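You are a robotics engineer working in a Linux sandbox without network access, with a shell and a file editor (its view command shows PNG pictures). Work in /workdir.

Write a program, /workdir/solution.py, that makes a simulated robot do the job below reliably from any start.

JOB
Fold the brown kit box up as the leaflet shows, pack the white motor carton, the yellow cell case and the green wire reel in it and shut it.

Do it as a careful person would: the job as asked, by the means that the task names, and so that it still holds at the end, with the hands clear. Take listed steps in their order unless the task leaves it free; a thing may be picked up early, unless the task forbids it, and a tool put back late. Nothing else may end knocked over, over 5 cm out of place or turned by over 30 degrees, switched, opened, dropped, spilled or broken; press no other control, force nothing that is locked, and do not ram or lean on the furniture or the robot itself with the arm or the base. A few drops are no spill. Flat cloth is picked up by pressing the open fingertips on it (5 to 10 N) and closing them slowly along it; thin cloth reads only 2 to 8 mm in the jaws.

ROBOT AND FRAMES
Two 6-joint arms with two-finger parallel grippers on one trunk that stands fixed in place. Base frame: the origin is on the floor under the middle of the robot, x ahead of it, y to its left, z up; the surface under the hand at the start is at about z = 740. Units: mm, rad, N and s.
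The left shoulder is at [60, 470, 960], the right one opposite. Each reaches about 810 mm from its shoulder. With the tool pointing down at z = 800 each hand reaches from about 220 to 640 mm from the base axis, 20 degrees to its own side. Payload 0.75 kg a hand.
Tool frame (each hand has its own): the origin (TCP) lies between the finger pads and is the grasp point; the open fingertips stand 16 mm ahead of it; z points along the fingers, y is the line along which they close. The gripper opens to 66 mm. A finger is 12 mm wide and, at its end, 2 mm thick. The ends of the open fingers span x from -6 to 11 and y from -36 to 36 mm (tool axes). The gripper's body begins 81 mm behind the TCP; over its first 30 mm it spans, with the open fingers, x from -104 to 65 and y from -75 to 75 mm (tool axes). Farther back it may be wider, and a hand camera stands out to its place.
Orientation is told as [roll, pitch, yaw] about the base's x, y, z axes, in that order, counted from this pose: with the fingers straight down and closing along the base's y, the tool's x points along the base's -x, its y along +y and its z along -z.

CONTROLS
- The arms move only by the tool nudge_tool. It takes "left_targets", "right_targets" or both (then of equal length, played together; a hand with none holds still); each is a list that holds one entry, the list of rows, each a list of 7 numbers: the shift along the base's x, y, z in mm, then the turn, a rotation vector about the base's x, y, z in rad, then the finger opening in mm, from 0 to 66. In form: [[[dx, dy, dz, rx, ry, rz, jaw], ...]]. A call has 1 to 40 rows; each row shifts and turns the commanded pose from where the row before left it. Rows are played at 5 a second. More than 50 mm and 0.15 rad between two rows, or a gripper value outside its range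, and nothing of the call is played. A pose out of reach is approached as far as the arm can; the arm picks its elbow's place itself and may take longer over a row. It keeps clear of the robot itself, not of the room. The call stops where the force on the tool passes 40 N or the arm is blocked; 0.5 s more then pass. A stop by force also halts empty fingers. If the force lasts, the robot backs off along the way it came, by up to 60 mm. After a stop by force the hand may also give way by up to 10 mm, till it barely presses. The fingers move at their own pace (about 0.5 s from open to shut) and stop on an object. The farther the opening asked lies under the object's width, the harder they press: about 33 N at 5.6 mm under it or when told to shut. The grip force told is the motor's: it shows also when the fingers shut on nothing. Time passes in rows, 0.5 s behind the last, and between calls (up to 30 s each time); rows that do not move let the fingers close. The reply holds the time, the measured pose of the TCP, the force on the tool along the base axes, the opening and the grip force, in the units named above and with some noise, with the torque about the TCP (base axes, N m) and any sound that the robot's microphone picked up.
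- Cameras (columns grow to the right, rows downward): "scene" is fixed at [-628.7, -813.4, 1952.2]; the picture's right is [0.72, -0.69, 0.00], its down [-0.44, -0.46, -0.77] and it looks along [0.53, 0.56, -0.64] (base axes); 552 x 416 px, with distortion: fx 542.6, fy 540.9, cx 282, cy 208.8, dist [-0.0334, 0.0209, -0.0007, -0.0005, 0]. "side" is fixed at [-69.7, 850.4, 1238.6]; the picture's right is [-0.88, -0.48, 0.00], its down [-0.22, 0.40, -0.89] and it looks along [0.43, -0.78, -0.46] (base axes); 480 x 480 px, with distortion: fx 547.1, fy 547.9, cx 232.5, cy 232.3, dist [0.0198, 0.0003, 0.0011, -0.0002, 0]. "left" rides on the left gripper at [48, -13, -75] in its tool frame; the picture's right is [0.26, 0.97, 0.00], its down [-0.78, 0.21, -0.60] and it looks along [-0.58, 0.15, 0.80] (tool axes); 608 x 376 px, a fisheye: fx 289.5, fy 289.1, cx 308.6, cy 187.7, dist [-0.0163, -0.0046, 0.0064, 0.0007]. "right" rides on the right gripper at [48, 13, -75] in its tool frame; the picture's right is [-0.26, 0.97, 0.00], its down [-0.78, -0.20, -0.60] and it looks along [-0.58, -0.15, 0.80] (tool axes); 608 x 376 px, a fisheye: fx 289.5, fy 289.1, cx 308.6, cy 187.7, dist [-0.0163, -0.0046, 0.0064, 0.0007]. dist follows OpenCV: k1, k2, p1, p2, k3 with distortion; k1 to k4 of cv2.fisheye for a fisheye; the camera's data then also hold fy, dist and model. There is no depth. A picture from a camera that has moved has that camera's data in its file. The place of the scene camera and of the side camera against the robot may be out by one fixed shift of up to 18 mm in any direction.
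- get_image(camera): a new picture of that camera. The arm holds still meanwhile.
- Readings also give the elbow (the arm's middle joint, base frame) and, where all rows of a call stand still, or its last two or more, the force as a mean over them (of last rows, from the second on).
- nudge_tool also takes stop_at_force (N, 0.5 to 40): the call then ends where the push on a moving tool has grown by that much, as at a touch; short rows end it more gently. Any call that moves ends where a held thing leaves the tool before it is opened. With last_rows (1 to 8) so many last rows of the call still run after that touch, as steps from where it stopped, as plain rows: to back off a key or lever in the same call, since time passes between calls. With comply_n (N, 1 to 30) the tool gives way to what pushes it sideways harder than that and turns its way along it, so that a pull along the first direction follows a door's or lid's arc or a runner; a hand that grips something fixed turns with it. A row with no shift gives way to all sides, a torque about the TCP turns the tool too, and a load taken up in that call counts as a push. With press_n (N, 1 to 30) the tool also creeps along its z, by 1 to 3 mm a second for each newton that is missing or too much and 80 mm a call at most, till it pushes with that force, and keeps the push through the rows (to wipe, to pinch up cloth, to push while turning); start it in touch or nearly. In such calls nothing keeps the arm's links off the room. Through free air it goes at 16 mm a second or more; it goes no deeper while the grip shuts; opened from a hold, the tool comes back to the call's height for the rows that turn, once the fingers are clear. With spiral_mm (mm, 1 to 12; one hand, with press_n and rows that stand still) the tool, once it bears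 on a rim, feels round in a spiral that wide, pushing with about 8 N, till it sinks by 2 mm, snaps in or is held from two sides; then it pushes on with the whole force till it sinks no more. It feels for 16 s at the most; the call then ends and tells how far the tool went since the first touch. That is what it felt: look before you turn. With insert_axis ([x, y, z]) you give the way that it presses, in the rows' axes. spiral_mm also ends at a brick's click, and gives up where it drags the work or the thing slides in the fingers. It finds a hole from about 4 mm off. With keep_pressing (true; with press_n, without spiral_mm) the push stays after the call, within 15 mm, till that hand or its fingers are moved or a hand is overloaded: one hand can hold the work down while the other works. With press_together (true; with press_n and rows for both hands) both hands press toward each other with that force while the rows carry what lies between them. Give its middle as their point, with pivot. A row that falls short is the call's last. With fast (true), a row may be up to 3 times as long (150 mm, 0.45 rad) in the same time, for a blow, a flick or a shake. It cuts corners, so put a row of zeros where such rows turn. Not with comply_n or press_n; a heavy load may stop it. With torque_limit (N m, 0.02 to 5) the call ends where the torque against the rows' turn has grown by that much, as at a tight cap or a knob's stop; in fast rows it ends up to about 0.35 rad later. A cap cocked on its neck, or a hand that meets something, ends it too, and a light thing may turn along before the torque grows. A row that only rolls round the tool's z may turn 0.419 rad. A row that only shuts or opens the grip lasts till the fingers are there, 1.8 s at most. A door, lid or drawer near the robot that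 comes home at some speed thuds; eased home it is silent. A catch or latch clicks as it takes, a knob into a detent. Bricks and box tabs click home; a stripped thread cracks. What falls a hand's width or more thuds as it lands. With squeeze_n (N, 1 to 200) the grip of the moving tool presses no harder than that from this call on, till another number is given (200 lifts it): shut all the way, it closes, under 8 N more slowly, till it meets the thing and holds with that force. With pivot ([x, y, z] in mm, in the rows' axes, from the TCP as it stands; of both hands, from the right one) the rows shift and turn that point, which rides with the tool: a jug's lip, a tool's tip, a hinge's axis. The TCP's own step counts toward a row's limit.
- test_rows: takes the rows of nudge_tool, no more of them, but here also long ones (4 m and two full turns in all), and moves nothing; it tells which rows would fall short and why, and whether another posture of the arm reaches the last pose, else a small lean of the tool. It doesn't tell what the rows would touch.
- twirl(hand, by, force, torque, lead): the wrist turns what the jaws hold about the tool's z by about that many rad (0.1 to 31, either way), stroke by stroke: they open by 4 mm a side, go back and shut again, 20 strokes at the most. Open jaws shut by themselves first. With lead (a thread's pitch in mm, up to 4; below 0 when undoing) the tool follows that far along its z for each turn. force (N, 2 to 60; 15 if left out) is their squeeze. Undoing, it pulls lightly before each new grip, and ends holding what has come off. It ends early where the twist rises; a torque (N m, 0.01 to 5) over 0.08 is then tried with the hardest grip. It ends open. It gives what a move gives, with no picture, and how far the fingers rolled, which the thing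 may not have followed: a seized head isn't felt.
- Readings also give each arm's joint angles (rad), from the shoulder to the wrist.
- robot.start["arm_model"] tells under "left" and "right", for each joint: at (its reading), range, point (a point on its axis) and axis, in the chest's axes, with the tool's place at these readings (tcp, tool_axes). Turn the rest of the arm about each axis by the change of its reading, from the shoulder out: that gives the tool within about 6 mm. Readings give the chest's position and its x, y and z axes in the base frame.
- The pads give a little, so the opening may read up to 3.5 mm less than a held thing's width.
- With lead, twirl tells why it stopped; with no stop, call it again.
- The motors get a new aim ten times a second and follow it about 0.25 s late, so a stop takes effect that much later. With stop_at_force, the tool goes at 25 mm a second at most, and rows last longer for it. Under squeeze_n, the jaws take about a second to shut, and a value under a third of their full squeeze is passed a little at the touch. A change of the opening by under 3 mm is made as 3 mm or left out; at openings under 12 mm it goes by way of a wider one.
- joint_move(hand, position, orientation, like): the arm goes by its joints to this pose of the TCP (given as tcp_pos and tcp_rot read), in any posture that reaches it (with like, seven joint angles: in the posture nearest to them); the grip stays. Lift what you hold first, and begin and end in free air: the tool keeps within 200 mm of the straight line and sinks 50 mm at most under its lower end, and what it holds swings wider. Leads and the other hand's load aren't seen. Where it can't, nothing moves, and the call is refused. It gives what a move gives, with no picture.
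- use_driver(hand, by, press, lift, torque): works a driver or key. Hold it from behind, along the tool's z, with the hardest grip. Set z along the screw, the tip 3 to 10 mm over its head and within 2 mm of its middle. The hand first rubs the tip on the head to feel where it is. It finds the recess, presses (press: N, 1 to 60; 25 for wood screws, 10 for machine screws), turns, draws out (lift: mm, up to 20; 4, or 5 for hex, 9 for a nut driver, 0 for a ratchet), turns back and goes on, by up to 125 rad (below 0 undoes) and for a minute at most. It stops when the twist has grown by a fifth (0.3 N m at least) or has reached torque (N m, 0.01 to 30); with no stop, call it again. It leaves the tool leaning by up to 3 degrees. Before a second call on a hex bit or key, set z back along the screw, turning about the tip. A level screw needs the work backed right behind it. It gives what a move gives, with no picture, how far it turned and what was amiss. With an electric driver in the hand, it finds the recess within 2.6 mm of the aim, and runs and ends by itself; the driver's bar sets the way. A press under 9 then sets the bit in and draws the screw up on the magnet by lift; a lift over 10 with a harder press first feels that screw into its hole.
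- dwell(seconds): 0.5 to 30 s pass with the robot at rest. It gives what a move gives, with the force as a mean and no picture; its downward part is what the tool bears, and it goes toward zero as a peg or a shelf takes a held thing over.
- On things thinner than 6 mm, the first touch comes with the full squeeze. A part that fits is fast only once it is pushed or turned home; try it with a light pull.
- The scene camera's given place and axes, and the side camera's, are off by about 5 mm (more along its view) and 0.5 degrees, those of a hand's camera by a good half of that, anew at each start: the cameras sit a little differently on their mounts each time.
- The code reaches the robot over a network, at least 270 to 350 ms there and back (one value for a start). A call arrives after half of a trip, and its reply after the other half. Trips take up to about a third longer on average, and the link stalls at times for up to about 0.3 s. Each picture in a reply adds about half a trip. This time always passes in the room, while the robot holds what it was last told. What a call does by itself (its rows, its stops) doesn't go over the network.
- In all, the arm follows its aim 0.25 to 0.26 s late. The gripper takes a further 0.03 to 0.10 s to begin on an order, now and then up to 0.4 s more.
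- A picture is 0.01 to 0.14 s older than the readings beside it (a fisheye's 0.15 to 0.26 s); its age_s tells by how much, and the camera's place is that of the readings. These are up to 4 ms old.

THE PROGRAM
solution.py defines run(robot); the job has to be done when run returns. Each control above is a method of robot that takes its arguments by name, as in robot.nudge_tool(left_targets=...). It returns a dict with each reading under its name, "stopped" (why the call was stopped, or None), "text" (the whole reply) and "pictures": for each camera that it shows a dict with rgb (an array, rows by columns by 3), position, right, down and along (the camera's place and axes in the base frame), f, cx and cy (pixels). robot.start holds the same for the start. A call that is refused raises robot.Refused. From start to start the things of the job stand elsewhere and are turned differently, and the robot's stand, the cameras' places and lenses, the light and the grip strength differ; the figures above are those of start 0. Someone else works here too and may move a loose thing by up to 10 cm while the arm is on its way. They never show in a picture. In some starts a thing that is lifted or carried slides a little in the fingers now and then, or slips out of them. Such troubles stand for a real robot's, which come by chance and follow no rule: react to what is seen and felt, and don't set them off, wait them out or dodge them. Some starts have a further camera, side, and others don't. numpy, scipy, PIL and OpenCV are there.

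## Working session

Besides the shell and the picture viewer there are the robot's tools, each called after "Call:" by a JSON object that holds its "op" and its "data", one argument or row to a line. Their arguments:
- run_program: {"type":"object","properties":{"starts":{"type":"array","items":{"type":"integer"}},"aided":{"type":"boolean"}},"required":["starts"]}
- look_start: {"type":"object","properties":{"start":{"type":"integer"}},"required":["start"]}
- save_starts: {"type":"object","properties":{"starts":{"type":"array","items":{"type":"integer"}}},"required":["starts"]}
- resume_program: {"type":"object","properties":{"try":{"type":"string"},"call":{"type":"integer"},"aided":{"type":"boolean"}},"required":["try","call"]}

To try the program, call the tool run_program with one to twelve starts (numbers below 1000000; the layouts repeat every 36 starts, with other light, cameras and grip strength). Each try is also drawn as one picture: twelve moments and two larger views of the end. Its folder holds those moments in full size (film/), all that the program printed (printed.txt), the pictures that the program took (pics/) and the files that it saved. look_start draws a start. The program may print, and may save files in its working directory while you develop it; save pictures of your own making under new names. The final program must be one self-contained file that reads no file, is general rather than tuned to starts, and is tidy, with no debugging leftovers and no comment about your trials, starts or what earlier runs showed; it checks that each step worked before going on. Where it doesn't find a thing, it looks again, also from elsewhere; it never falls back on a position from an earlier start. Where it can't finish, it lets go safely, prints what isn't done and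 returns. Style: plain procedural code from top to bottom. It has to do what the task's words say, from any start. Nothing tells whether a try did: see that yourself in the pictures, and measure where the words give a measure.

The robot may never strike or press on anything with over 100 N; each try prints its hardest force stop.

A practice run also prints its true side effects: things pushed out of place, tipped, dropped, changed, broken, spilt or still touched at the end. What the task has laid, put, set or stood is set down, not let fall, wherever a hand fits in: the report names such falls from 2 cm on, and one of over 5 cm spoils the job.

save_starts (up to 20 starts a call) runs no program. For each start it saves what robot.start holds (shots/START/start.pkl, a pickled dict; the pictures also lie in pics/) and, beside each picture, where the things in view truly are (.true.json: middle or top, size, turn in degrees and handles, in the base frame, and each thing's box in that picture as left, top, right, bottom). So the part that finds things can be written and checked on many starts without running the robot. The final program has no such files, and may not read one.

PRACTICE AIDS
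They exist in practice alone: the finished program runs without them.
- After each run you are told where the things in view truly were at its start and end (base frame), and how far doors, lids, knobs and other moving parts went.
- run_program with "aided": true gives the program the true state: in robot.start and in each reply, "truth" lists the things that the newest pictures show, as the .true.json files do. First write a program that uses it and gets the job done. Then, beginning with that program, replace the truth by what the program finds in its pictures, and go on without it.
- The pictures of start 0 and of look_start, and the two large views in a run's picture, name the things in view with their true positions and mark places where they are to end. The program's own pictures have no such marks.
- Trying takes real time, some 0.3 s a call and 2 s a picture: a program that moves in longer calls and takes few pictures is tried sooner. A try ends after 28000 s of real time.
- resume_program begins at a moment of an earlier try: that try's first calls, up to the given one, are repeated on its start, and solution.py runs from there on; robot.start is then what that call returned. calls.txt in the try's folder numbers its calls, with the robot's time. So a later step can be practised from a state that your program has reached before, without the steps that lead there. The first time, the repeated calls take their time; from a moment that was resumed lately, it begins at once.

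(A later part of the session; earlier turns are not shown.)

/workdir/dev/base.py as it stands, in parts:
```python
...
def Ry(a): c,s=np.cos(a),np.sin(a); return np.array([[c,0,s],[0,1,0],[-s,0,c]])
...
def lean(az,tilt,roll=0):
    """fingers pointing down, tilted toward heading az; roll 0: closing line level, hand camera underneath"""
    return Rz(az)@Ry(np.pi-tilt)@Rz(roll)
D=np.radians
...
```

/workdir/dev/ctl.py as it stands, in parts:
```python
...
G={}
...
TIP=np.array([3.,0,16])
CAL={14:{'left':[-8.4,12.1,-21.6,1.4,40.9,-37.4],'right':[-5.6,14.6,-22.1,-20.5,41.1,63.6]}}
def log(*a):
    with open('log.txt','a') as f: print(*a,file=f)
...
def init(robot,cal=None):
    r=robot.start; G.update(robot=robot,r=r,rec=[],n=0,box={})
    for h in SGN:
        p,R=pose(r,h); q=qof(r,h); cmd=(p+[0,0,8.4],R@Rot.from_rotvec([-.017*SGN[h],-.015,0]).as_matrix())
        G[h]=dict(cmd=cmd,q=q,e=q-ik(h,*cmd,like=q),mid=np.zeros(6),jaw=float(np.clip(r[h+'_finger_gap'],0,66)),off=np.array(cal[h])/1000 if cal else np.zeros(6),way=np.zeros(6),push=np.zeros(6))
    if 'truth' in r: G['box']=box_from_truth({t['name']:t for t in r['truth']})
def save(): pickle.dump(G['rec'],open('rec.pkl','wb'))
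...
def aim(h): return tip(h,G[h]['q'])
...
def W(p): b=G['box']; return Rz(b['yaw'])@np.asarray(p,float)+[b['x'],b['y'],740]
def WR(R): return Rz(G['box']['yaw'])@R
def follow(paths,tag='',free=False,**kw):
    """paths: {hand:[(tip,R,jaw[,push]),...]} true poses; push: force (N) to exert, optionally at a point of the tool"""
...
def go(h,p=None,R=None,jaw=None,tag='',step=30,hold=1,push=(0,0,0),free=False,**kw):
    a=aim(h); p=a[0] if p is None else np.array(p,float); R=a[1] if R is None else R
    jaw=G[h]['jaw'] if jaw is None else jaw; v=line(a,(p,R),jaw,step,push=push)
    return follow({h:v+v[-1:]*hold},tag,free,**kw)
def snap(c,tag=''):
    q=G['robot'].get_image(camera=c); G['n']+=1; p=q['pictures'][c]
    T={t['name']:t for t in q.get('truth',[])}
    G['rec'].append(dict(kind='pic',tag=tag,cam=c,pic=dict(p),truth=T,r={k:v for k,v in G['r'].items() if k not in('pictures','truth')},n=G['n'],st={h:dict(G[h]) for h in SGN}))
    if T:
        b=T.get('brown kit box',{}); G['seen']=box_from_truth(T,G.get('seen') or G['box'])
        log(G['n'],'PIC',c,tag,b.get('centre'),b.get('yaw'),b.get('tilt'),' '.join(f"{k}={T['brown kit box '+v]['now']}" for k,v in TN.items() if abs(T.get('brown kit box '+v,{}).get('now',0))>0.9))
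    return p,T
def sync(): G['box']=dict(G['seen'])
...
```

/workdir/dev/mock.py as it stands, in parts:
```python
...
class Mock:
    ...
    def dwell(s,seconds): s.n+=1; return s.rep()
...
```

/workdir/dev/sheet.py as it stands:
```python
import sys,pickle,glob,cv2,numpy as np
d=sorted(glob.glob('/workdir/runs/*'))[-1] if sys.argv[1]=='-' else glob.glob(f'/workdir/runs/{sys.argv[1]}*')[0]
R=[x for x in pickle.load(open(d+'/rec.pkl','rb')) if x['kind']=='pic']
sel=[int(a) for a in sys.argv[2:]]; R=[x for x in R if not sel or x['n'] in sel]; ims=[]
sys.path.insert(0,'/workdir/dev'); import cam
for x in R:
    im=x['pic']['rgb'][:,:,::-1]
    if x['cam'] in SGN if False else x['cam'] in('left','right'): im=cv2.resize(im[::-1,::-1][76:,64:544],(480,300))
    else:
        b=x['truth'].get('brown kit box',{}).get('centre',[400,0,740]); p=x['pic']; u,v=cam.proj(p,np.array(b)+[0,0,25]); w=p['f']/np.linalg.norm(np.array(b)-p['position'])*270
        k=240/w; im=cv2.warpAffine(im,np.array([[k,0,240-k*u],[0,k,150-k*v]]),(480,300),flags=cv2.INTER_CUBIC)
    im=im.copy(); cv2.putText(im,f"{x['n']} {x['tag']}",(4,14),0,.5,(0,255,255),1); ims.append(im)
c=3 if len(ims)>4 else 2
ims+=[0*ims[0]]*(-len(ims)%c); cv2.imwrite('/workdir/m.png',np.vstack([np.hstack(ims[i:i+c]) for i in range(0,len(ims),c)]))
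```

Call:
{"op": "run_program", "data": {
  "starts": [14],
  "aided": true
}}

```text
start 14: the program ran to its end; ended at 53 s after 44 calls; force stops 0; side effects: none; picture: runs/013_start14/film.png
truly, at the start (base frame, mm): brown kit box middle [398.0, -18.0, 741.0], turned 173.0 degrees; white motor carton middle [512.0, 276.0, 755.0], turned -154.0 degrees; brown kit box inside top [398.0, -20.0, 743.0], turned 173.0 degrees; yellow cell case middle [334.0, -409.0, 751.0], turned -22.0 degrees; green wire reel middle [361.0, 366.0, 754.0], turned 20.0 degrees; brown kit box back wall middle [385.0, -133.0, 741.0], turned to -0.0 degrees (shut 90.0, open 0.0); brown kit box right back ear middle [274.0, -120.0, 741.0], turned to 0.0 degrees (shut 90.0, open 0.0); brown kit box right front ear middle [301.0, 111.0, 741.0], turned to -0.0 degrees (shut 90.0, open 0.0); brown kit box inner wall middle [418.0, 153.0, 741.0], turned to 0.0 degrees (shut 90.0, open 0.0); brown kit box wall top middle [415.0, 125.0, 741.0], turned to -0.0 degrees (shut 90.0, open 0.0); brown kit box front wall middle [411.0, 98.0, 741.0], turned to -0.0 degrees (shut 90.0, open 0.0); brown kit box lid middle [372.0, -244.0, 741.0], turned to 0.0 degrees (shut 90.0, open 0.0); brown kit box right lid wing middle [271.0, -235.0, 741.0], turned to 0.0 degrees (shut 90.0, open 0.0); brown kit box right side middle [288.0, -5.0, 741.0], turned to 0.0 degrees (shut 90.0, open 0.0); brown kit box left back ear middle [495.0, -146.0, 741.0], turned to 0.0 degrees (shut 90.0, open 0.0); brown kit box left lid wing middle [472.0, -259.0, 741.0], turned to 0.0 degrees (shut 90.0, open 0.0)
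truly, at the end (base frame, mm): brown kit box middle [407.0, -17.0, 742.0], turned 170.0 degrees; white motor carton middle [512.0, 276.0, 755.0], turned -154.0 degrees; brown kit box inside top [406.0, -18.0, 743.0], turned 170.0 degrees; yellow cell case middle [334.0, -409.0, 751.0], turned -22.0 degrees; green wire reel middle [361.0, 366.0, 754.0], turned 20.0 degrees; brown kit box back wall middle [387.0, -131.0, 742.0], turned to 0.0 degrees (shut 90.0, open 0.0); brown kit box right back ear middle [278.0, -112.0, 742.0], turned to 1.3 degrees (shut 90.0, open 0.0); brown kit box right side middle [297.0, 2.0, 742.0], turned to 0.3 degrees (shut 90.0, open 0.0); brown kit box right front ear middle [317.0, 118.0, 742.0], turned to -0.0 degrees (shut 90.0, open 0.0); brown kit box lid middle [369.0, -241.0, 742.0], turned to -0.0 degrees (shut 90.0, open 0.0); brown kit box right lid wing middle [268.0, -227.0, 742.0], turned to 0.0 degrees (shut 90.0, open 0.0); brown kit box left back ear middle [497.0, -149.0, 742.0], turned to 1.3 degrees (shut 90.0, open 0.0); brown kit box front wall middle [426.0, 98.0, 742.0], turned to -0.0 degrees (shut 90.0, open 0.0); brown kit box left side middle [516.0, -35.0, 742.0], turned to 0.1 degrees (shut 90.0, open 0.0); brown kit box wall top middle [431.0, 125.0, 742.0], turned to -0.0 degrees (shut 90.0, open 0.0); brown kit box inner wall middle [435.0, 152.0, 742.0], turned to 0.0 degrees (shut 90.0, open 0.0)
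truly, parts that move: brown kit box back wall turns from 90 (shut) to 0 (open) degrees: -0 at the start, -0 to 1.4 on the way, 0 at the end; brown kit box right back ear turns from 90 (shut) to 0 (open) degrees: 0 at the start, 0 to 1.4 on the way, 1.3 at the end; brown kit box right front ear turns from 90 (shut) to 0 (open) degrees: -0 at the start, -0 to -0 on the way, -0 at the end; brown kit box inner wall turns from 90 (shut) to 0 (open) degrees: 0 at the start, 0 to 0 on the way, 0 at the end; brown kit box wall top turns from 90 (shut) to 0 (open) degrees: -0 at the start, -0 to -0 on the way, -0 at the end; brown kit box front wall turns from 90 (shut) to 0 (open) degrees: -0 at the start, -0 to -0 on the way, -0 at the end; brown kit box lid turns from 90 (shut) to 0 (open) degrees: 0 at the start, -0.1 to 0 on the way, -0 at the end; brown kit box right lid wing turns from 90 (shut) to 0 (open) degrees: 0 at the start, 0 to 0 on the way, 0 at the end
```

```bash
cd /workdir; cat $(ls -d runs/* | tail -1)/log.txt
```

```text
1  r [39.5 86.4 49.4] d[-0.5 1.4 -0.6] r[0.2 -0.0 0.2] F[-1 -3 3] g0.0  
2  r [40.0 86.9 13.5] d[-0.0 1.9 1.5] r[0.2 -0.2 -0.2] F[-1 0 4] g0.0  
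3 pin r [40.6 88.2 3.8] d[0.6 3.2 0.8] r[0.2 -0.4 -0.1] F[7 16 31] g0.0  
4  l [114.6 -50.9 54.7] d[1.1 -0.9 -1.0] r[-0.2 -0.1 0.2] F[-1 1 2] g66.1  
5  l [114.3 -49.5 15.6] d[0.8 0.5 -0.1] r[-0.1 -0.1 0.1] F[-1 1 2] g66.1  
6 down l [116.2 -52.3 4.4] d[2.7 -2.3 -1.3] r[-0.4 -0.2 -0.6] F[3 -5 14] g66.1  
7 edge l [112.4 -49.8 4.1] d[9.4 0.2 -1.7] r[-0.8 -0.8 -1.0] F[13 -12 11] g66.1  
8 PIC right  [400.0, -15.0, 741.0] 173.0 0 
9 push l [105.1 -48.3 4.0] d[10.0 1.8 -1.7] r[-0.5 -0.8 -0.8] F[15 -10 14] g66.1/0.4  
10 PIC right push [400.0, -15.0, 741.0] 173.0 0 
11 up l [100.2 -50.0 4.3] d[5.1 0.0 -5.4] r[-0.5 -0.6 -0.4] F[9 -6 4] g66.1/0.1  
12 PIC right up0 [401.0, -15.0, 741.0] 173.0 0 
13 up l [99.7 -51.4 4.1] d[5.2 -1.4 -9.7] r[-0.8 -0.9 -0.3] F[6 -4 1] g66.1/0.0  
14 PIC right up1 [401.0, -14.0, 741.0] 173.0 0 
15 up l [99.2 -52.6 4.7] d[5.8 -2.5 -13.1] r[-1.2 -1.1 -0.3] F[5 -4 -0] g66.1/0.0  
16 PIC right up2 [402.0, -14.0, 742.0] 173.0 0 
17 up l [98.6 -53.3 5.3] d[7.1 -3.3 -16.6] r[-1.5 -1.3 -0.3] F[5 -3 -1] g66.1/0.0  
18 PIC right up3 [402.0, -14.0, 742.0] 173.0 0 
19 up l [98.0 -54.2 6.6] d[8.8 -4.2 -19.3] r[-1.8 -1.6 -0.3] F[5 -2 -4] g66.1/0.1  
20 PIC right up4 [403.0, -14.0, 743.0] 173.0 1 bear+=1.0 bear-=1.0 back=1.1
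21 back l [119.0 -56.8 5.5] d[0.2 -6.9 -20.5] r[-2.0 -1.4 -0.1] F[-6 8 -4] g66.1/0.0  
22 PIC right back [403.0, -14.0, 741.0] 173.0 0 bear+=1.1 bear-=1.0
23  l [111.8 -49.0 59.2] d[-1.7 1.0 3.5] r[0.6 0.4 -0.2] F[-0 1 -4] g66.1  
24  l [112.7 -53.0 9.2] d[-0.8 -3.0 -6.6] r[-0.5 -0.1 0.0] F[2 -2 2] g66.1  
25 down l [114.9 -53.9 4.1] d[1.4 -3.9 -1.6] r[-0.6 -0.7 -0.0] F[3 -5 13] g66.1  
26 edge l [112.7 -51.5 3.9] d[9.7 -1.5 -1.8] r[-1.4 -1.0 -0.9] F[15 -14 15] g66.1  
27 PIC right  [403.0, -14.0, 741.0] 172.0 0 bear+=1.1 bear-=1.0
28 push l [102.3 -47.7 4.0] d[13.1 2.3 -1.7] r[-1.1 -1.3 -0.7] F[16 -12 13] g66.1/0.8  
29 PIC right push [403.0, -14.0, 741.0] 172.0 0 bear+=1.1 bear-=1.0
30 up l [102.0 -47.7 4.0] d[12.8 2.3 -5.8] r[-1.2 -1.3 -0.7] F[13 -9 7] g66.1/0.1  
31 PIC right up0 [403.0, -14.0, 742.0] 172.0 0 bear+=1.1 bear-=1.0
32 up l [99.5 -49.5 4.2] d[10.8 0.6 -9.6] r[-1.2 -1.4 -0.4] F[9 -5 1] g66.1/0.1  
33 PIC right up1 [406.0, -14.0, 742.0] 172.0 0 bear+=1.1 bear-=1.0
34 up l [98.3 -50.0 4.5] d[10.9 0.0 -13.3] r[-1.4 -1.5 -0.2] F[8 -4 -1] g66.1/0.1  
35 PIC right up2 [406.0, -14.0, 742.0] 171.0 1 bear+=1.1 bear-=1.0
36 up l [97.6 -50.9 5.9] d[11.9 -0.9 -16.0] r[-1.7 -1.7 -0.2] F[7 -2 -2] g66.1/0.0  
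37 PIC right up3 [407.0, -15.0, 743.0] 171.0 1 bear+=1.1 bear-=1.0 back=1.0
38 up l [96.2 -52.1 6.9] d[13.0 -2.0 -19.0] r[-2.0 -1.8 -0.3] F[7 -1 -3] g66.1/0.1  
39 PIC right up4 [408.0, -15.0, 744.0] 170.0 1 bear+=1.3 bear-=1.3 back=1.4
40 back l [116.6 -56.5 5.6] d[3.8 -6.6 -20.3] r[-2.4 -1.7 -0.1] F[-5 7 -5] g66.1/0.1  
41 PIC right back [408.0, -15.0, 741.0] 170.0 0 bear+=1.4 bear-=1.3
42 up l [120.5 -45.0 98.4] d[0.3 0.6 2.4] r[0.0 -0.2 -0.0] F[1 -0 -6] g66.1  
43 up r [41.8 91.2 45.4] d[-3.4 -0.4 2.4] r[-0.2 0.1 -0.8] F[1 1 -6] g0.0  
44 PIC right released [407.0, -17.0, 742.0] 170.0 0 bear+=1.3 bear-=1.3
```

```bash
cd /workdir; cat > solution.py <<'E'
import sys; sys.path.insert(0,'/workdir/dev')
from ctl import *
def run(robot):
    init(robot,CAL[14])
    try: main()
    finally: save()
def main():
    h='left'; o='right'
    go(o,W([110,190,70]),WR(lean(D(-100),D(15))),66,free=True)
    base=lean(D(90),D(5))
    def at(g,phi,jaw,xin=75,zin=2,y=-10,push=16):
        R=Ry(-phi)@base; ax=Ry(-phi)@[1,0,0]; sg=np.sign(R[:,1]@ax)
        return (W(np.array([xin,y,zin])+ax*g/2),WR(R),jaw,(0,0,-push),TIP+[0,-sg*g/2*(phi>0),0])
    a=at(66,D(-2.5),66)
    go(h,a[0]+[0,0,60],a[1],66,free=True); go(h,a[0]+[0,0,25],free=True); go(h,a[0]+[0,0,12],free=True)
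    go(h,a[0],push=(0,0,-4),step=4,tag='down'); follow({h:[a,a]},'press'); snap(o)
    follow({h:[at(62,D(-2.5),0)]*6},'squeeze',squeeze_n=10); log(G['r']['left_gripper_force']); snap(o)
    for phi in(2,6,12,20,30,40):
        g=G['r'][h+'_finger_gap']; b=at(g,D(phi),0); follow({h:[b,b]},f'phi{phi}'); log(G['r']['left_gripper_force'])
        snap(o,f'phi{phi}')
    b=at(g,D(40),66,push=0); follow({h:[b,b,b]},'open'); snap(o,'open'); go(h,aim(h)[0]+[0,0,70],tag='up'); snap(o,'released'); G['robot'].dwell(seconds=10); snap('scene','10s')
E
python dev/mock.py 14
```

```text
call 2 {'hands 3 d405 d405'} [ 1.1  0.7  1.4 -0.   0.9 -0.5]
call 3 {'hands 9 d405 d405'} [ 1.1  0.7  1.4 -0.   0.9 -0.5]
call 4 {'hands 14 d405 d405'} [ 1.1  0.8  1.4 -0.   0.8 -0.5]
call 18 {'left limit[1]'} [ 0.9  1.3  0.5  0.4  1.6 -0.8]Traceback (most recent call last):
  File "/workdir/dev/mock.py", line 36, in <module>
    m=Mock(cam.start(n),list(cam.truth(n).values())); runpy.run_path('/workdir/solution.py')['run'](m); print('ok',m.n,'calls',m.t)
                                                      ~~~~~~~~~~~~~~~~~~~~~~~~~~~~~~~~~~~~~~~~~~~~~^^^
  File "/workdir/solution.py", line 5, in run
    try: main()
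         ~~~~^^
  File "/workdir/solution.py", line 19, in main
    g=G['r'][h+'_finger_gap']; b=at(g,D(phi),0); follow({h:[b,b]},f'phi{phi}'); log(G['r']['left_gripper_force'])
                                                 ~~~~~~^^^^^^^^^^^^^^^^^^^^^^^
  File "/workdir/dev/ctl.py", line 32, in follow
    if q is None: raise RuntimeError(f'{tag}: {h} cannot reach {p}')
                  ^^^^^^^^^^^^^^^^^^^^^^^^^^^^^^^^^^^^^^^^^^^^^^^^^^
RuntimeError: phi40: left cannot reach [324.5    0.53 742.  ]
```

Call:
{"op": "run_program", "data": {
  "starts": [14],
  "aided": true
}}

```text
start 14: the program ran to its end; ended at 45 s after 27 calls; force stops 0; side effects: none; picture: runs/014_start14/film.png
truly, at the start (base frame, mm): brown kit box middle [398.0, -18.0, 741.0], turned 173.0 degrees; white motor carton middle [512.0, 276.0, 755.0], turned -154.0 degrees; brown kit box inside top [398.0, -20.0, 743.0], turned 173.0 degrees; yellow cell case middle [334.0, -409.0, 751.0], turned -22.0 degrees; green wire reel middle [361.0, 366.0, 754.0], turned 20.0 degrees; brown kit box back wall middle [385.0, -133.0, 741.0], turned to -0.0 degrees (shut 90.0, open 0.0); brown kit box right back ear middle [274.0, -120.0, 741.0], turned to 0.0 degrees (shut 90.0, open 0.0); brown kit box right front ear middle [301.0, 111.0, 741.0], turned to -0.0 degrees (shut 90.0, open 0.0); brown kit box inner wall middle [418.0, 153.0, 741.0], turned to 0.0 degrees (shut 90.0, open 0.0); brown kit box wall top middle [415.0, 125.0, 741.0], turned to -0.0 degrees (shut 90.0, open 0.0); brown kit box front wall middle [411.0, 98.0, 741.0], turned to -0.0 degrees (shut 90.0, open 0.0); brown kit box lid middle [372.0, -244.0, 741.0], turned to 0.0 degrees (shut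 90.0, open 0.0); brown kit box right lid wing middle [271.0, -235.0, 741.0], turned to 0.0 degrees (shut 90.0, open 0.0); brown kit box right side middle [288.0, -5.0, 741.0], turned to 0.0 degrees (shut 90.0, open 0.0); brown kit box left back ear middle [495.0, -146.0, 741.0], turned to 0.0 degrees (shut 90.0, open 0.0); brown kit box left lid wing middle [472.0, -259.0, 741.0], turned to 0.0 degrees (shut 90.0, open 0.0)
truly, at the end (base frame, mm): brown kit box middle [408.0, -24.0, 741.0], turned 174.0 degrees; white motor carton middle [512.0, 276.0, 755.0], turned -154.0 degrees; brown kit box inside top [408.0, -25.0, 743.0], turned 174.0 degrees; yellow cell case middle [334.0, -409.0, 751.0], turned -22.0 degrees; green wire reel middle [361.0, 366.0, 754.0], turned 20.0 degrees; brown kit box right lid wing middle [284.0, -243.0, 742.0], turned to 0.0 degrees (shut 90.0, open 0.0); brown kit box right back ear middle [287.0, -128.0, 749.0], turned to 0.0 degrees (shut 90.0, open 0.0); brown kit box right side middle [299.0, -13.0, 749.0], turned to 17.0 degrees (shut 90.0, open 0.0); brown kit box right front ear middle [311.0, 104.0, 749.0], turned to 0.0 degrees (shut 90.0, open 0.0); brown kit box lid middle [385.0, -250.0, 742.0], turned to -0.1 degrees (shut 90.0, open 0.0); brown kit box back wall middle [396.0, -139.0, 742.0], turned to 0.1 degrees (shut 90.0, open 0.0); brown kit box front wall middle [420.0, 92.0, 742.0], turned to 0.4 degrees (shut 90.0, open 0.0); brown kit box wall top middle [423.0, 120.0, 742.0], turned to -0.0 degrees (shut 90.0, open 0.0); brown kit box lid flap middle [375.0, -356.0, 742.0], turned to -0.0 degrees (shut 90.0, open 0.0); brown kit box inner wall middle [426.0, 147.0, 742.0], turned to -0.0 degrees (shut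 90.0, open 0.0); brown kit box left side middle [519.0, -35.0, 742.0], turned to 0.0 degrees (shut 90.0, open 0.0)
truly, parts that move: brown kit box back wall turns from 90 (shut) to 0 (open) degrees: -0 at the start, -0 to 0.2 on the way, 0.1 at the end; brown kit box right back ear turns from 90 (shut) to 0 (open) degrees: 0 at the start, 0 to 0 on the way, 0 at the end; brown kit box right front ear turns from 90 (shut) to 0 (open) degrees: -0 at the start, -0 to -0 on the way, 0 at the end; brown kit box inner wall turns from 90 (shut) to 0 (open) degrees: 0 at the start, 0 to 0 on the way, -0 at the end; brown kit box wall top turns from 90 (shut) to 0 (open) degrees: -0 at the start, -0 to -0 on the way, -0 at the end; brown kit box front wall turns from 90 (shut) to 0 (open) degrees: -0 at the start, -0 to 0.4 on the way, 0.4 at the end; brown kit box lid turns from 90 (shut) to 0 (open) degrees: 0 at the start, -0.2 to 0 on the way, -0.1 at the end; brown kit box right lid wing turns from 90 (shut) to 0 (open) degrees: 0 at the start, 0 to 0 on the way, 0 at the end
```

```bash
cd /workdir; cat $(ls -d runs/* | tail -1)/log.txt
```

```text
1  r [109.6 192.1 68.6] d[-0.4 2.1 -1.4] r[0.4 -0.1 0.0] F[-0 -3 4] g66.1  
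2  l [107.1 -7.9 61.4] d[-0.8 2.1 0.8] r[0.2 0.3 0.2] F[5 -8 2] g66.1  
3  l [108.7 -9.5 27.1] d[0.7 0.5 1.6] r[0.0 0.0 -0.2] F[-1 1 3] g66.1  
4  l [108.8 -9.6 11.7] d[0.8 0.4 -0.8] r[0.0 0.0 -0.2] F[-1 2 2] g66.1  
5 down l [111.0 -12.6 -0.6] d[3.0 -2.6 -1.1] r[-0.6 -0.4 -0.1] F[4 -7 10] g65.7  
6 press l [110.4 -12.4 -1.0] d[2.4 -2.4 -1.5] r[-0.6 -0.1 -0.0] F[4 -5 25] g65.0  
7 PIC right  [398.0, -18.0, 741.0] 173.0 0 
8 squeeze l [106.5 -12.4 -0.8] d[0.5 -2.4 -1.5] r[-0.8 -0.4 -0.0] F[9 -12 21] g57.4  
9.7
9 PIC right  [398.0, -19.0, 741.0] 173.0 0 
10 phi2 l [106.3 -12.4 1.6] d[2.6 -2.4 -1.4] r[-0.8 -0.6 -0.1] F[10 -14 22] g57.4  
9.0
11 PIC right phi2 [398.0, -19.0, 741.0] 174.0 0 side+=6.3
12 phi6 l [106.1 -12.2 3.3] d[2.5 -2.2 -1.7] r[-0.9 -0.2 -0.2] F[11 -12 21] g57.0  
9.0
13 PIC right phi6 [399.0, -19.0, 741.0] 174.0 0 side+=10.6
14 phi12 l [105.2 -12.1 6.2] d[2.3 -2.1 -1.7] r[-1.0 -0.4 -0.2] F[10 -12 22] g56.2  
9.2
15 PIC right phi12 [399.0, -19.0, 741.0] 174.0 0 side+=18.0
16 phi20 l [103.1 -12.0 9.8] d[1.7 -2.0 -1.8] r[-1.0 -0.2 -0.4] F[12 -13 21] g55.9  
10.0
17 PIC right phi20 [399.0, -20.0, 741.0] 174.0 0 side+=27.2
18 phi30 l [101.7 -11.6 13.6] d[2.4 -1.6 -2.4] r[-0.8 -0.4 -0.9] F[-2 3 22] g52.4  
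8.4
19 PIC right phi30 [400.0, -20.0, 741.0] 174.0 0 side+=37.4
20 phi40 l [102.5 -11.4 14.4] d[7.4 -1.4 -4.4] r[-0.8 5.1 -0.8] F[16 -12 20] g48.6  ['left hand out of reach, approached as far as the arm can: row 1 (row 1: joint 2 at its end (1 is at the shoulder); short by 5.0 mm and 0.07 rad)']
8.3
21 PIC right phi40 [401.0, -20.0, 741.0] 174.0 0 side+=39.7
22 open l [102.1 -8.6 19.7] d[7.1 1.4 0.8] r[0.3 4.4 -0.3] F[3 -1 5] g64.2  
23 PIC right open [408.0, -24.0, 741.0] 174.0 0 side+=17.0
24 up l [98.5 -12.0 92.7] d[3.4 -2.0 3.8] r[0.7 5.6 -0.1] F[-2 1 -4] g65.7  
25 PIC right released [408.0, -24.0, 741.0] 174.0 0 side+=17.0
26 PIC scene 10s [408.0, -24.0, 741.0] 174.0 0 side+=17.0
```

```bash
cd /workdir
cat > solution.py <<'E'
import sys; sys.path.insert(0,'/workdir/dev')
from ctl import *
def run(robot):
    init(robot,CAL[14])
    try: main()
    finally: save()
def main():
    h='left'; o='right'
    go(o,W([110,250,70]),WR(lean(D(-100),D(15))),66,free=True)
    base=lean(D(90),D(25))
    def at(g,phi,jaw,xin=75,zin=3,y=-10,push=16):
        R=Ry(-phi)@base; ax=Ry(-phi)@[1,0,0]; sg=np.sign(R[:,1]@ax)
        return (W(np.array([xin,y,zin+2])+ax*g/2),WR(R),jaw,(0,0,-push),TIP+[0,-sg*g/2*(phi>0),0])
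    a=at(66,D(-2.5),66)
    go(h,a[0]+[0,0,60],a[1],66,free=True); go(h,a[0]+[0,0,25],free=True); go(h,a[0]+[0,0,12],free=True)
    go(h,a[0],push=(0,0,-4),step=4,tag='down'); follow({h:[a,a]},'press'); snap(o)
    gap=lambda: min(66,G['r'][h+'_finger_gap'])
    follow({h:[at(62,D(-2.5),0)]*6},'squeeze',squeeze_n=10); g=gap()
    follow({h:[at(g,D(p),0) for p in(2,6,12,18,24,30,35,40,40)]},'roll'); snap(o,'roll1'); g=gap()
    for k,top in enumerate((30,20,35)):
        phi=[40,30,20][k]
        follow({h:[at(g+(66-g)*i/4,D(phi),g+(66-g)*i/4) for i in range(1,5)]},'open'); snap(o,'open')
        follow({h:[at(66,D(p),66) for p in np.linspace(phi,0,7)[1:]]},'back'); snap(o,'back')
        g=66
        for p in np.r_[0,0,np.arange(10,top+1,10 if top%10==0 else 12.5),top]:
            follow({h:[at(g,D(p),0)]*2},f'sq{p}'); g=gap(); 
            if p>0: snap(o,f'sq{p}')
    follow({h:[at(g+(66-g)*i/4,D(top),g+(66-g)*i/4) for i in range(1,5)]},'open'); snap(o,'open')
    follow({h:[at(66,D(p),66,push=0) for p in np.linspace(top,0,7)[1:]]},'back')
    go(h,aim(h)[0]+[0,0,70],tag='up'); snap(o,'released'); G['robot'].dwell(seconds=20); snap('scene','20s')
E
python dev/mock.py 14
```

```text
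call 9 {'left rail low'} [ 0.8  1.2  0.9  0.7  1.4 -1. ]
ok 57 calls 27.799999999999986
```

Call:
{"op": "run_program", "data": {
  "starts": [14],
  "aided": true
}}

```text
start 14: the program ran to its end; ended at 101 s after 57 calls; force stops 0; side effects: none; picture: runs/015_start14/film.png
truly, at the start (base frame, mm): brown kit box middle [398.0, -18.0, 741.0], turned 173.0 degrees; white motor carton middle [512.0, 276.0, 755.0], turned -154.0 degrees; brown kit box inside top [398.0, -20.0, 743.0], turned 173.0 degrees; yellow cell case middle [334.0, -409.0, 751.0], turned -22.0 degrees; green wire reel middle [361.0, 366.0, 754.0], turned 20.0 degrees; brown kit box back wall middle [385.0, -133.0, 741.0], turned to -0.0 degrees (shut 90.0, open 0.0); brown kit box right back ear middle [274.0, -120.0, 741.0], turned to 0.0 degrees (shut 90.0, open 0.0); brown kit box right front ear middle [301.0, 111.0, 741.0], turned to -0.0 degrees (shut 90.0, open 0.0); brown kit box inner wall middle [418.0, 153.0, 741.0], turned to 0.0 degrees (shut 90.0, open 0.0); brown kit box wall top middle [415.0, 125.0, 741.0], turned to -0.0 degrees (shut 90.0, open 0.0); brown kit box front wall middle [411.0, 98.0, 741.0], turned to -0.0 degrees (shut 90.0, open 0.0); brown kit box lid middle [372.0, -244.0, 741.0], turned to 0.0 degrees (shut 90.0, open 0.0); brown kit box right lid wing middle [271.0, -235.0, 741.0], turned to 0.0 degrees (shut 90.0, open 0.0); brown kit box right side middle [288.0, -5.0, 741.0], turned to 0.0 degrees (shut 90.0, open 0.0); brown kit box left back ear middle [495.0, -146.0, 741.0], turned to 0.0 degrees (shut 90.0, open 0.0); brown kit box left lid wing middle [472.0, -259.0, 741.0], turned to 0.0 degrees (shut 90.0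, open 0.0)
truly, at the end (base frame, mm): brown kit box middle [406.0, -28.0, 741.0], turned 173.0 degrees; white motor carton middle [512.0, 276.0, 755.0], turned -154.0 degrees; brown kit box inside top [406.0, -30.0, 743.0], turned 173.0 degrees; yellow cell case middle [334.0, -409.0, 751.0], turned -22.0 degrees; green wire reel middle [361.0, 366.0, 754.0], turned 20.0 degrees; brown kit box right lid wing middle [279.0, -246.0, 742.0], turned to 0.2 degrees (shut 90.0, open 0.0); brown kit box right side middle [298.0, -16.0, 752.0], turned to 24.1 degrees (shut 90.0, open 0.0); brown kit box right front ear middle [312.0, 101.0, 752.0], turned to 0.0 degrees (shut 90.0, open 0.0); brown kit box lid middle [380.0, -254.0, 742.0], turned to -0.0 degrees (shut 90.0, open 0.0); brown kit box right back ear middle [285.0, -131.0, 752.0], turned to 0.3 degrees (shut 90.0, open 0.0); brown kit box lid flap middle [368.0, -360.0, 741.0], turned to -0.0 degrees (shut 90.0, open 0.0); brown kit box front wall middle [420.0, 87.0, 742.0], turned to 0.3 degrees (shut 90.0, open 0.0); brown kit box back wall middle [393.0, -144.0, 742.0], turned to 0.0 degrees (shut 90.0, open 0.0); brown kit box wall top middle [423.0, 115.0, 742.0], turned to -0.0 degrees (shut 90.0, open 0.0); brown kit box inner wall middle [426.0, 142.0, 742.0], turned to 0.0 degrees (shut 90.0, open 0.0); brown kit box left lid wing middle [480.0, -269.0, 742.0], turned to -0.0 degrees (shut 90.0, open 0.0)
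truly, parts that move: brown kit box back wall turns from 90 (shut) to 0 (open) degrees: -0 at the start, -0 to 0.1 on the way, 0 at the end; brown kit box right back ear turns from 90 (shut) to 0 (open) degrees: 0 at the start, 0 to 0.3 on the way, 0.3 at the end; brown kit box right front ear turns from 90 (shut) to 0 (open) degrees: -0 at the start, -0 to -0 on the way, 0 at the end; brown kit box inner wall turns from 90 (shut) to 0 (open) degrees: 0 at the start, 0 to 0 on the way, 0 at the end; brown kit box wall top turns from 90 (shut) to 0 (open) degrees: -0 at the start, -0 to -0 on the way, -0 at the end; brown kit box front wall turns from 90 (shut) to 0 (open) degrees: -0 at the start, -0 to 0.5 on the way, 0.3 at the end; brown kit box lid turns from 90 (shut) to 0 (open) degrees: 0 at the start, -0.1 to 0 on the way, -0 at the end; brown kit box right lid wing turns from 90 (shut) to 0 (open) degrees: 0 at the start, 0 to 0.2 on the way, 0.2 at the end
```

```bash
cd /workdir; cat $(ls -d runs/* | tail -1)/log.txt; python dev/sheet.py -
```

```text
1  r [110.4 252.6 67.3] d[0.4 2.6 -2.7] r[0.8 -0.3 -0.1] F[-1 -3 4] g66.1  
2  l [107.4 -8.3 64.4] d[-0.6 1.7 0.8] r[-0.0 0.2 -0.1] F[3 -5 3] g66.1  
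3  l [110.2 -11.7 27.6] d[2.3 -1.7 -0.9] r[-0.3 -0.0 -0.2] F[-0 -1 3] g66.1  
4  l [111.2 -13.1 12.6] d[3.2 -3.1 -3.0] r[-0.6 -0.4 0.2] F[3 -5 3] g66.1  
5 down l [109.6 -10.2 1.5] d[1.6 -0.2 -2.0] r[-0.3 -0.2 0.1] F[5 -8 8] g65.7  
6 press l [109.0 -10.0 1.3] d[1.0 -0.0 -2.3] r[-0.1 0.1 -0.8] F[5 -9 21] g65.4  
7 PIC right  [399.0, -21.0, 741.0] 173.0 0 
8 squeeze l [105.1 -10.1 1.2] d[-0.8 -0.1 -2.4] r[-0.4 0.3 -0.9] F[6 -8 19] g56.6  
9 roll l [94.8 -16.7 9.3] d[-1.9 -6.7 -13.9] r[-1.3 0.4 -0.3] F[5 -6 12] g20.1  
10 PIC right roll1 [386.0, -13.0, 741.0] 175.0 0 side+=5.9
11 open l [98.6 -9.6 23.3] d[-1.7 0.4 -2.9] r[0.1 1.5 -0.7] F[-10 11 6] g65.0  
12 PIC right open [403.0, -26.0, 741.0] 173.0 0 side+=5.9
13 back l [107.9 -9.3 2.7] d[-0.1 0.7 -2.3] r[-0.2 0.5 -0.8] F[-5 8 6] g66.1  
14 PIC right back [402.0, -25.0, 741.0] 173.0 0 side+=5.9
15 sq0 l [110.7 -10.7 3.0] d[2.7 -0.7 -2.0] r[-0.6 0.5 -0.7] F[-1 1 7] g45.2  
16 sq0 l [104.4 -7.7 3.0] d[6.8 2.3 -2.0] r[-0.3 -0.3 -1.4] F[12 -10 23] g44.5  
17 sq10 l [102.7 -7.6 7.3] d[5.8 2.4 -1.5] r[-0.1 -0.2 -1.5] F[12 -10 22] g44.5  
18 PIC right sq10 [405.0, -29.0, 741.0] 173.0 0 side+=16.7
19 sq20 l [100.8 -7.7 11.2] d[4.9 2.3 -1.4] r[-0.2 0.2 -1.7] F[12 -8 21] g44.5  
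20 PIC right sq20 [405.0, -29.0, 741.0] 173.0 0 side+=26.2
21 sq30 l [98.3 -8.0 14.4] d[4.0 2.0 -1.7] r[0.0 0.4 -1.7] F[11 -8 21] g44.5  
22 PIC right sq30 [405.0, -29.0, 741.0] 173.0 0 side+=36.1
23 sq30 l [98.2 -8.0 14.5] d[4.0 2.0 -1.6] r[-0.0 0.2 -1.8] F[11 -7 20] g44.5  
24 PIC right sq30 [406.0, -29.0, 741.0] 173.0 0 side+=36.2
25 open l [103.9 -7.3 19.0] d[0.4 2.7 -2.5] r[0.2 0.8 -1.3] F[-10 11 7] g65.0  
26 PIC right open [407.0, -30.0, 741.0] 173.0 0 side+=14.7
27 back l [110.5 -8.6 2.8] d[2.5 1.4 -2.2] r[-0.3 0.4 -1.1] F[-5 8 6] g65.7  
28 PIC right back [407.0, -28.0, 741.0] 173.0 0 side+=14.7
29 sq0 l [108.4 -11.2 2.9] d[0.4 -1.2 -2.1] r[-0.5 0.7 -0.9] F[-4 5 6] g46.0  
30 sq0 l [103.3 -8.5 3.2] d[5.3 1.5 -1.8] r[-0.2 -0.4 -1.4] F[12 -11 23] g45.2  
31 sq10 l [101.9 -8.4 7.0] d[4.6 1.6 -1.9] r[-0.1 0.0 -1.5] F[9 -8 21] g45.2  
32 PIC right sq10 [404.0, -29.0, 741.0] 173.0 0 side+=25.3
33 sq20 l [100.2 -8.5 10.6] d[3.9 1.5 -2.1] r[-0.1 0.1 -1.9] F[10 -9 20] g44.8  
34 PIC right sq20 [405.0, -29.0, 741.0] 173.0 0 side+=35.1
35 sq20 l [100.0 -8.5 10.6] d[3.9 1.5 -2.0] r[-0.1 0.1 -1.8] F[9 -8 20] g44.8  
36 PIC right sq20 [405.0, -29.0, 741.0] 173.0 0 side+=35.2
37 open l [107.6 -8.2 14.2] d[1.6 1.8 -2.1] r[0.1 0.4 -0.9] F[-8 10 6] g65.4  
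38 PIC right open [406.0, -28.0, 741.0] 173.0 0 side+=15.5
39 back l [110.8 -8.7 2.7] d[2.8 1.3 -2.3] r[-0.4 0.3 -1.4] F[-6 9 5] g66.1  
40 PIC right back [406.0, -27.0, 741.0] 173.0 0 side+=15.5
41 sq0.0 l [108.6 -11.6 2.9] d[0.6 -1.6 -2.1] r[-0.4 0.5 -0.8] F[-1 3 5] g46.0  
42 sq0.0 l [104.3 -9.6 3.1] d[6.3 0.4 -1.9] r[-0.4 -0.4 -1.2] F[11 -9 22] g45.2  
43 sq10.0 l [103.0 -9.1 6.9] d[5.7 0.9 -2.1] r[-0.3 -0.0 -1.4] F[10 -9 22] g45.2  
44 PIC right sq10.0 [404.0, -27.0, 741.0] 173.0 0 side+=26.3
45 sq22.5 l [100.4 -9.0 11.7] d[4.5 1.0 -2.0] r[-0.1 0.2 -1.8] F[9 -7 21] g44.8  
46 PIC right sq22.5 [404.0, -27.0, 741.0] 173.0 0 side+=38.6
47 sq35.0 l [97.4 -9.7 15.6] d[4.0 0.3 -2.2] r[-0.4 0.5 -1.7] F[12 -9 21] g44.5  
48 PIC right sq35.0 [404.0, -27.0, 741.0] 173.0 0 side+=51.0
49 sq35.0 l [97.2 -9.5 15.6] d[4.0 0.5 -2.1] r[-0.3 0.4 -1.8] F[11 -8 20] g44.5  
50 PIC right sq35.0 [405.0, -27.0, 741.0] 173.0 0 side+=51.0
51 open l [103.0 -8.5 21.1] d[1.0 1.5 -2.9] r[-0.2 0.8 -0.9] F[-7 9 8] g64.2  
52 PIC right open [406.0, -28.0, 741.0] 173.0 0 side+=24.1
53 back l [108.6 -7.9 6.6] d[0.6 2.1 1.6] r[0.5 -0.1 0.1] F[-6 7 -6] g66.1  
54 up l [109.0 -7.2 76.9] d[1.0 2.8 1.9] r[0.2 -0.2 -0.2] F[2 -1 -5] g66.1  
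55 PIC right released [406.0, -28.0, 741.0] 173.0 0 side+=24.1
56 PIC scene 20s [406.0, -28.0, 741.0] 173.0 0 side+=24.1
```

```bash
cd /workdir; cat > solution.py <<'E'
import sys; sys.path.insert(0,'/workdir/dev')
from ctl import *
def run(robot):
    init(robot,CAL[14])
    try: main()
    finally: save()
def main():
    h='left'; o='right'
    Ro=WR(lean(D(-115),D(28),D(-90)))
    go(o,W([0,190,70]),Ro,0,free=True)
    base=lean(D(90),D(8))
    def at(g,phi,jaw,xin=75,zin=3,y=-30,push=16):
        R=Ry(-phi)@base; ax=Ry(-phi)@[1,0,0]; sg=np.sign(R[:,1]@ax)
        return (W(np.array([xin,y,zin])+ax*g/2),WR(R),jaw,(0,0,-push),TIP+[0,-sg*g/2*(phi>0),0])
    a=at(66,D(-2.5),66)
    go(h,a[0]+[0,0,60],a[1],66,free=True); go(h,a[0]+[0,0,25],free=True); go(h,a[0]+[0,0,12],free=True)
    go(h,a[0],push=(0,0,-4),step=4,tag='down'); follow({h:[a,a]},'press')
    gap=lambda: min(66,G['r'][h+'_finger_gap'])
    follow({h:[at(62,D(-2.5),0)]*6},'squeeze',squeeze_n=10); g=gap()
    follow({h:[at(g,D(p),0) for p in(2,6,12,18,24,30,30)]},'roll'); snap('scene','roll1'); g=gap()
    follow({h:[at(g+(66-g)*i/4,D(30),g+(66-g)*i/4) for i in range(1,5)]},'open')
    go(h,aim(h)[0]+[0,0,50],tag='up'); snap('scene','released'); sync()
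    def fork(th,phi,up=10,r=48,y=-45):
        R=Ry(-D(phi))@lean(D(90),D(22)); ax=Ry(-D(phi))@[1,0,0]; u=Ry(-D(phi))@[0,0,1]
        return (W(np.array([86.5+r*np.cos(D(th)),y,1.5+r*np.sin(D(th))])-ax*33-u*up),WR(R),66)
    a=fork(15,-30,r=62); go(h,a[0]+[0,0,50],a[1],free=True)
    go(o,W([5,35,40]),free=True); go(o,W([5,35,14]),free=True); go(o,W([5,35,5]),push=(0,0,-22),step=3,tag='pin'); snap(h); sync()
    a=fork(15,-30,r=60); go(h,a[0],free=True)
    follow({h:[fork(15,-30,r=r) for r in(56,52,49)]+[fork(t,-30+(t-15)*.4,10+(t-15)*.1) for t in np.arange(20,91,5)]},'to90'); snap('scene','90'); snap(h)
    def tipat(th,phi,r=33): return fork(th,phi,up=0,r=r)
    for top in(90,120,145):
        follow({h:[tipat(t,0) for t in np.r_[np.arange(90,top+1,5),top]]},f'to{top}'); snap('scene',f'top{top}')
        follow({h:[tipat(t,0) for t in np.arange(top,89,-10)]+[fork(90-k*8,-k*4,17-k,r=50+k*5) for k in range(1,7)]},'rel'); snap('scene','rel'); 
        follow({h:[fork(90-k*8,-k*4,17-k,r=48) for k in range(6,0,-1)]},'again')
    go(h,aim(h)[0]+[0,0,70],tag='up'); go(o,aim(o)[0]+[0,0,70],tag='up'); snap(h,'released'); G['robot'].dwell(seconds=20); snap('scene','20s')
E
python dev/mock.py 14
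```

```text
call 1 {'right singular'} [ 0.6  0.3  2.3  1.   0.2 -2.9]
call 13 {'left fast'} [ 1.2  0.3  2.1 -1.2  0.2  0.6]
call 14 {'right singular'} [ 0.9  0.6  1.8  0.2  0.2 -1.9]
call 15 {'right singular'} [ 0.9  0.6  1.8  0.3  0.2 -2. ]
call 16 {'right singular'} [ 0.9  0.7  1.8  0.3  0.2 -2. ]
call 19 {'left singular'} [ 0.9  0.6  1.6  0.5  0.6 -1.1]
call 24 {'left fast', 'left singular'} [ 1.1  0.4  2.  -0.8  0.2  0.2]
call 26 {'left fast', 'left singular'} [ 0.9  0.6  1.7  0.4  0.5 -1.1]
call 29 {'left fast', 'left singular'} [ 1.1  0.4  2.  -0.8  0.2  0.2]
call 31 {'left fast', 'left singular'} [ 0.9  0.6  1.7  0.4  0.5 -1.1]
call 34 {'left fast', 'left singular'} [ 1.1  0.4  2.  -0.8  0.2  0.2]
call 36 {'left fast', 'left singular'} [ 0.9  0.6  1.7  0.4  0.5 -1.1]
call 38 {'right singular'} [ 0.9  0.4  1.8  0.2  0.3 -1.9]
ok 41 calls 40.4
```

```bash
cd /workdir; sed -i 's/lean(D(-115),D(28),D(-90))/lean(D(-75),D(24),D(-70))/; s/@lean(D(90),D(22))/@lean(D(90),D(5),D(0))/; s/r=48,y=-45/r=48,y=-60/; s/W(\[5,35,/W([5,50,/g' solution.py; python dev/mock.py 14
```

```text
call 38 {'hands 10 d405 rail'} [ 0.8  0.5  1.6  0.5  0.7 -2.6]
ok 41 calls 40.8
```

```bash
cd /workdir; sed -i "s/go(o,aim(o)\[0\]+\[0,0,70\],tag='up')/go(o,aim(o)[0]+[0,-50,70],tag='up')/" solution.py; python dev/mock.py 14
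```

```text
ok 41 calls 40.8
```

Call:
{"op": "run_program", "data": {
  "starts": [14],
  "aided": true
}}

```text
start 14: the program ran to its end; ended at 90 s after 41 calls; force stops 1, the hardest at 40 N; side effects: none; picture: runs/016_start14/film.png
truly, at the start (base frame, mm): brown kit box middle [398.0, -18.0, 741.0], turned 173.0 degrees; white motor carton middle [512.0, 276.0, 755.0], turned -154.0 degrees; brown kit box inside top [398.0, -20.0, 743.0], turned 173.0 degrees; yellow cell case middle [334.0, -409.0, 751.0], turned -22.0 degrees; green wire reel middle [361.0, 366.0, 754.0], turned 20.0 degrees; brown kit box back wall middle [385.0, -133.0, 741.0], turned to -0.0 degrees (shut 90.0, open 0.0); brown kit box right back ear middle [274.0, -120.0, 741.0], turned to 0.0 degrees (shut 90.0, open 0.0); brown kit box right front ear middle [301.0, 111.0, 741.0], turned to -0.0 degrees (shut 90.0, open 0.0); brown kit box inner wall middle [418.0, 153.0, 741.0], turned to 0.0 degrees (shut 90.0, open 0.0); brown kit box wall top middle [415.0, 125.0, 741.0], turned to -0.0 degrees (shut 90.0, open 0.0); brown kit box front wall middle [411.0, 98.0, 741.0], turned to -0.0 degrees (shut 90.0, open 0.0); brown kit box lid middle [372.0, -244.0, 741.0], turned to 0.0 degrees (shut 90.0, open 0.0); brown kit box right lid wing middle [271.0, -235.0, 741.0], turned to 0.0 degrees (shut 90.0, open 0.0); brown kit box right side middle [288.0, -5.0, 741.0], turned to 0.0 degrees (shut 90.0, open 0.0); brown kit box left back ear middle [495.0, -146.0, 741.0], turned to 0.0 degrees (shut 90.0, open 0.0); brown kit box left lid wing middle [472.0, -259.0, 741.0], turned to 0.0 degrees (shut 90.0, open 0.0)
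truly, at the end (base frame, mm): brown kit box middle [405.0, -24.0, 741.0], turned 174.0 degrees; white motor carton middle [512.0, 276.0, 755.0], turned -154.0 degrees; brown kit box inside top [405.0, -26.0, 743.0], turned 174.0 degrees; yellow cell case middle [334.0, -409.0, 751.0], turned -22.0 degrees; green wire reel middle [361.0, 366.0, 754.0], turned 20.0 degrees; brown kit box back wall middle [393.0, -139.0, 742.0], turned to 0.0 degrees (shut 90.0, open 0.0); brown kit box right back ear middle [283.0, -127.0, 747.0], turned to 0.0 degrees (shut 90.0, open 0.0); brown kit box left back ear middle [503.0, -151.0, 742.0], turned to 0.3 degrees (shut 90.0, open 0.0); brown kit box right front ear middle [308.0, 105.0, 747.0], turned to 0.0 degrees (shut 90.0, open 0.0); brown kit box right side middle [295.0, -12.0, 748.0], turned to 14.1 degrees (shut 90.0, open 0.0); brown kit box front wall middle [418.0, 92.0, 742.0], turned to 0.2 degrees (shut 90.0, open 0.0); brown kit box lid middle [381.0, -250.0, 742.0], turned to -0.1 degrees (shut 90.0, open 0.0); brown kit box wall top middle [421.0, 119.0, 742.0], turned to -0.0 degrees (shut 90.0, open 0.0); brown kit box left side middle [516.0, -36.0, 742.0], turned to 0.1 degrees (shut 90.0, open 0.0); brown kit box inner wall middle [423.0, 147.0, 742.0], turned to -0.0 degrees (shut 90.0, open 0.0); brown kit box left lid wing middle [481.0, -264.0, 742.0], turned to 0.0 degrees (shut 90.0, open 0.0)
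truly, parts that move: brown kit box back wall turns from 90 (shut) to 0 (open) degrees: -0 at the start, -0 to 0.1 on the way, 0 at the end; brown kit box right back ear turns from 90 (shut) to 0 (open) degrees: 0 at the start, 0 to 0 on the way, 0 at the end; brown kit box right front ear turns from 90 (shut) to 0 (open) degrees: -0 at the start, -0 to -0 on the way, 0 at the end; brown kit box inner wall turns from 90 (shut) to 0 (open) degrees: 0 at the start, 0 to 0 on the way, -0 at the end; brown kit box wall top turns from 90 (shut) to 0 (open) degrees: -0 at the start, -0 to -0 on the way, -0 at the end; brown kit box front wall turns from 90 (shut) to 0 (open) degrees: -0 at the start, -0 to 0.2 on the way, 0.2 at the end; brown kit box lid turns from 90 (shut) to 0 (open) degrees: 0 at the start, -0.1 to 0 on the way, -0.1 at the end; brown kit box right lid wing turns from 90 (shut) to 0 (open) degrees: 0 at the start, 0 to 0.1 on the way, 0.1 at the end
```

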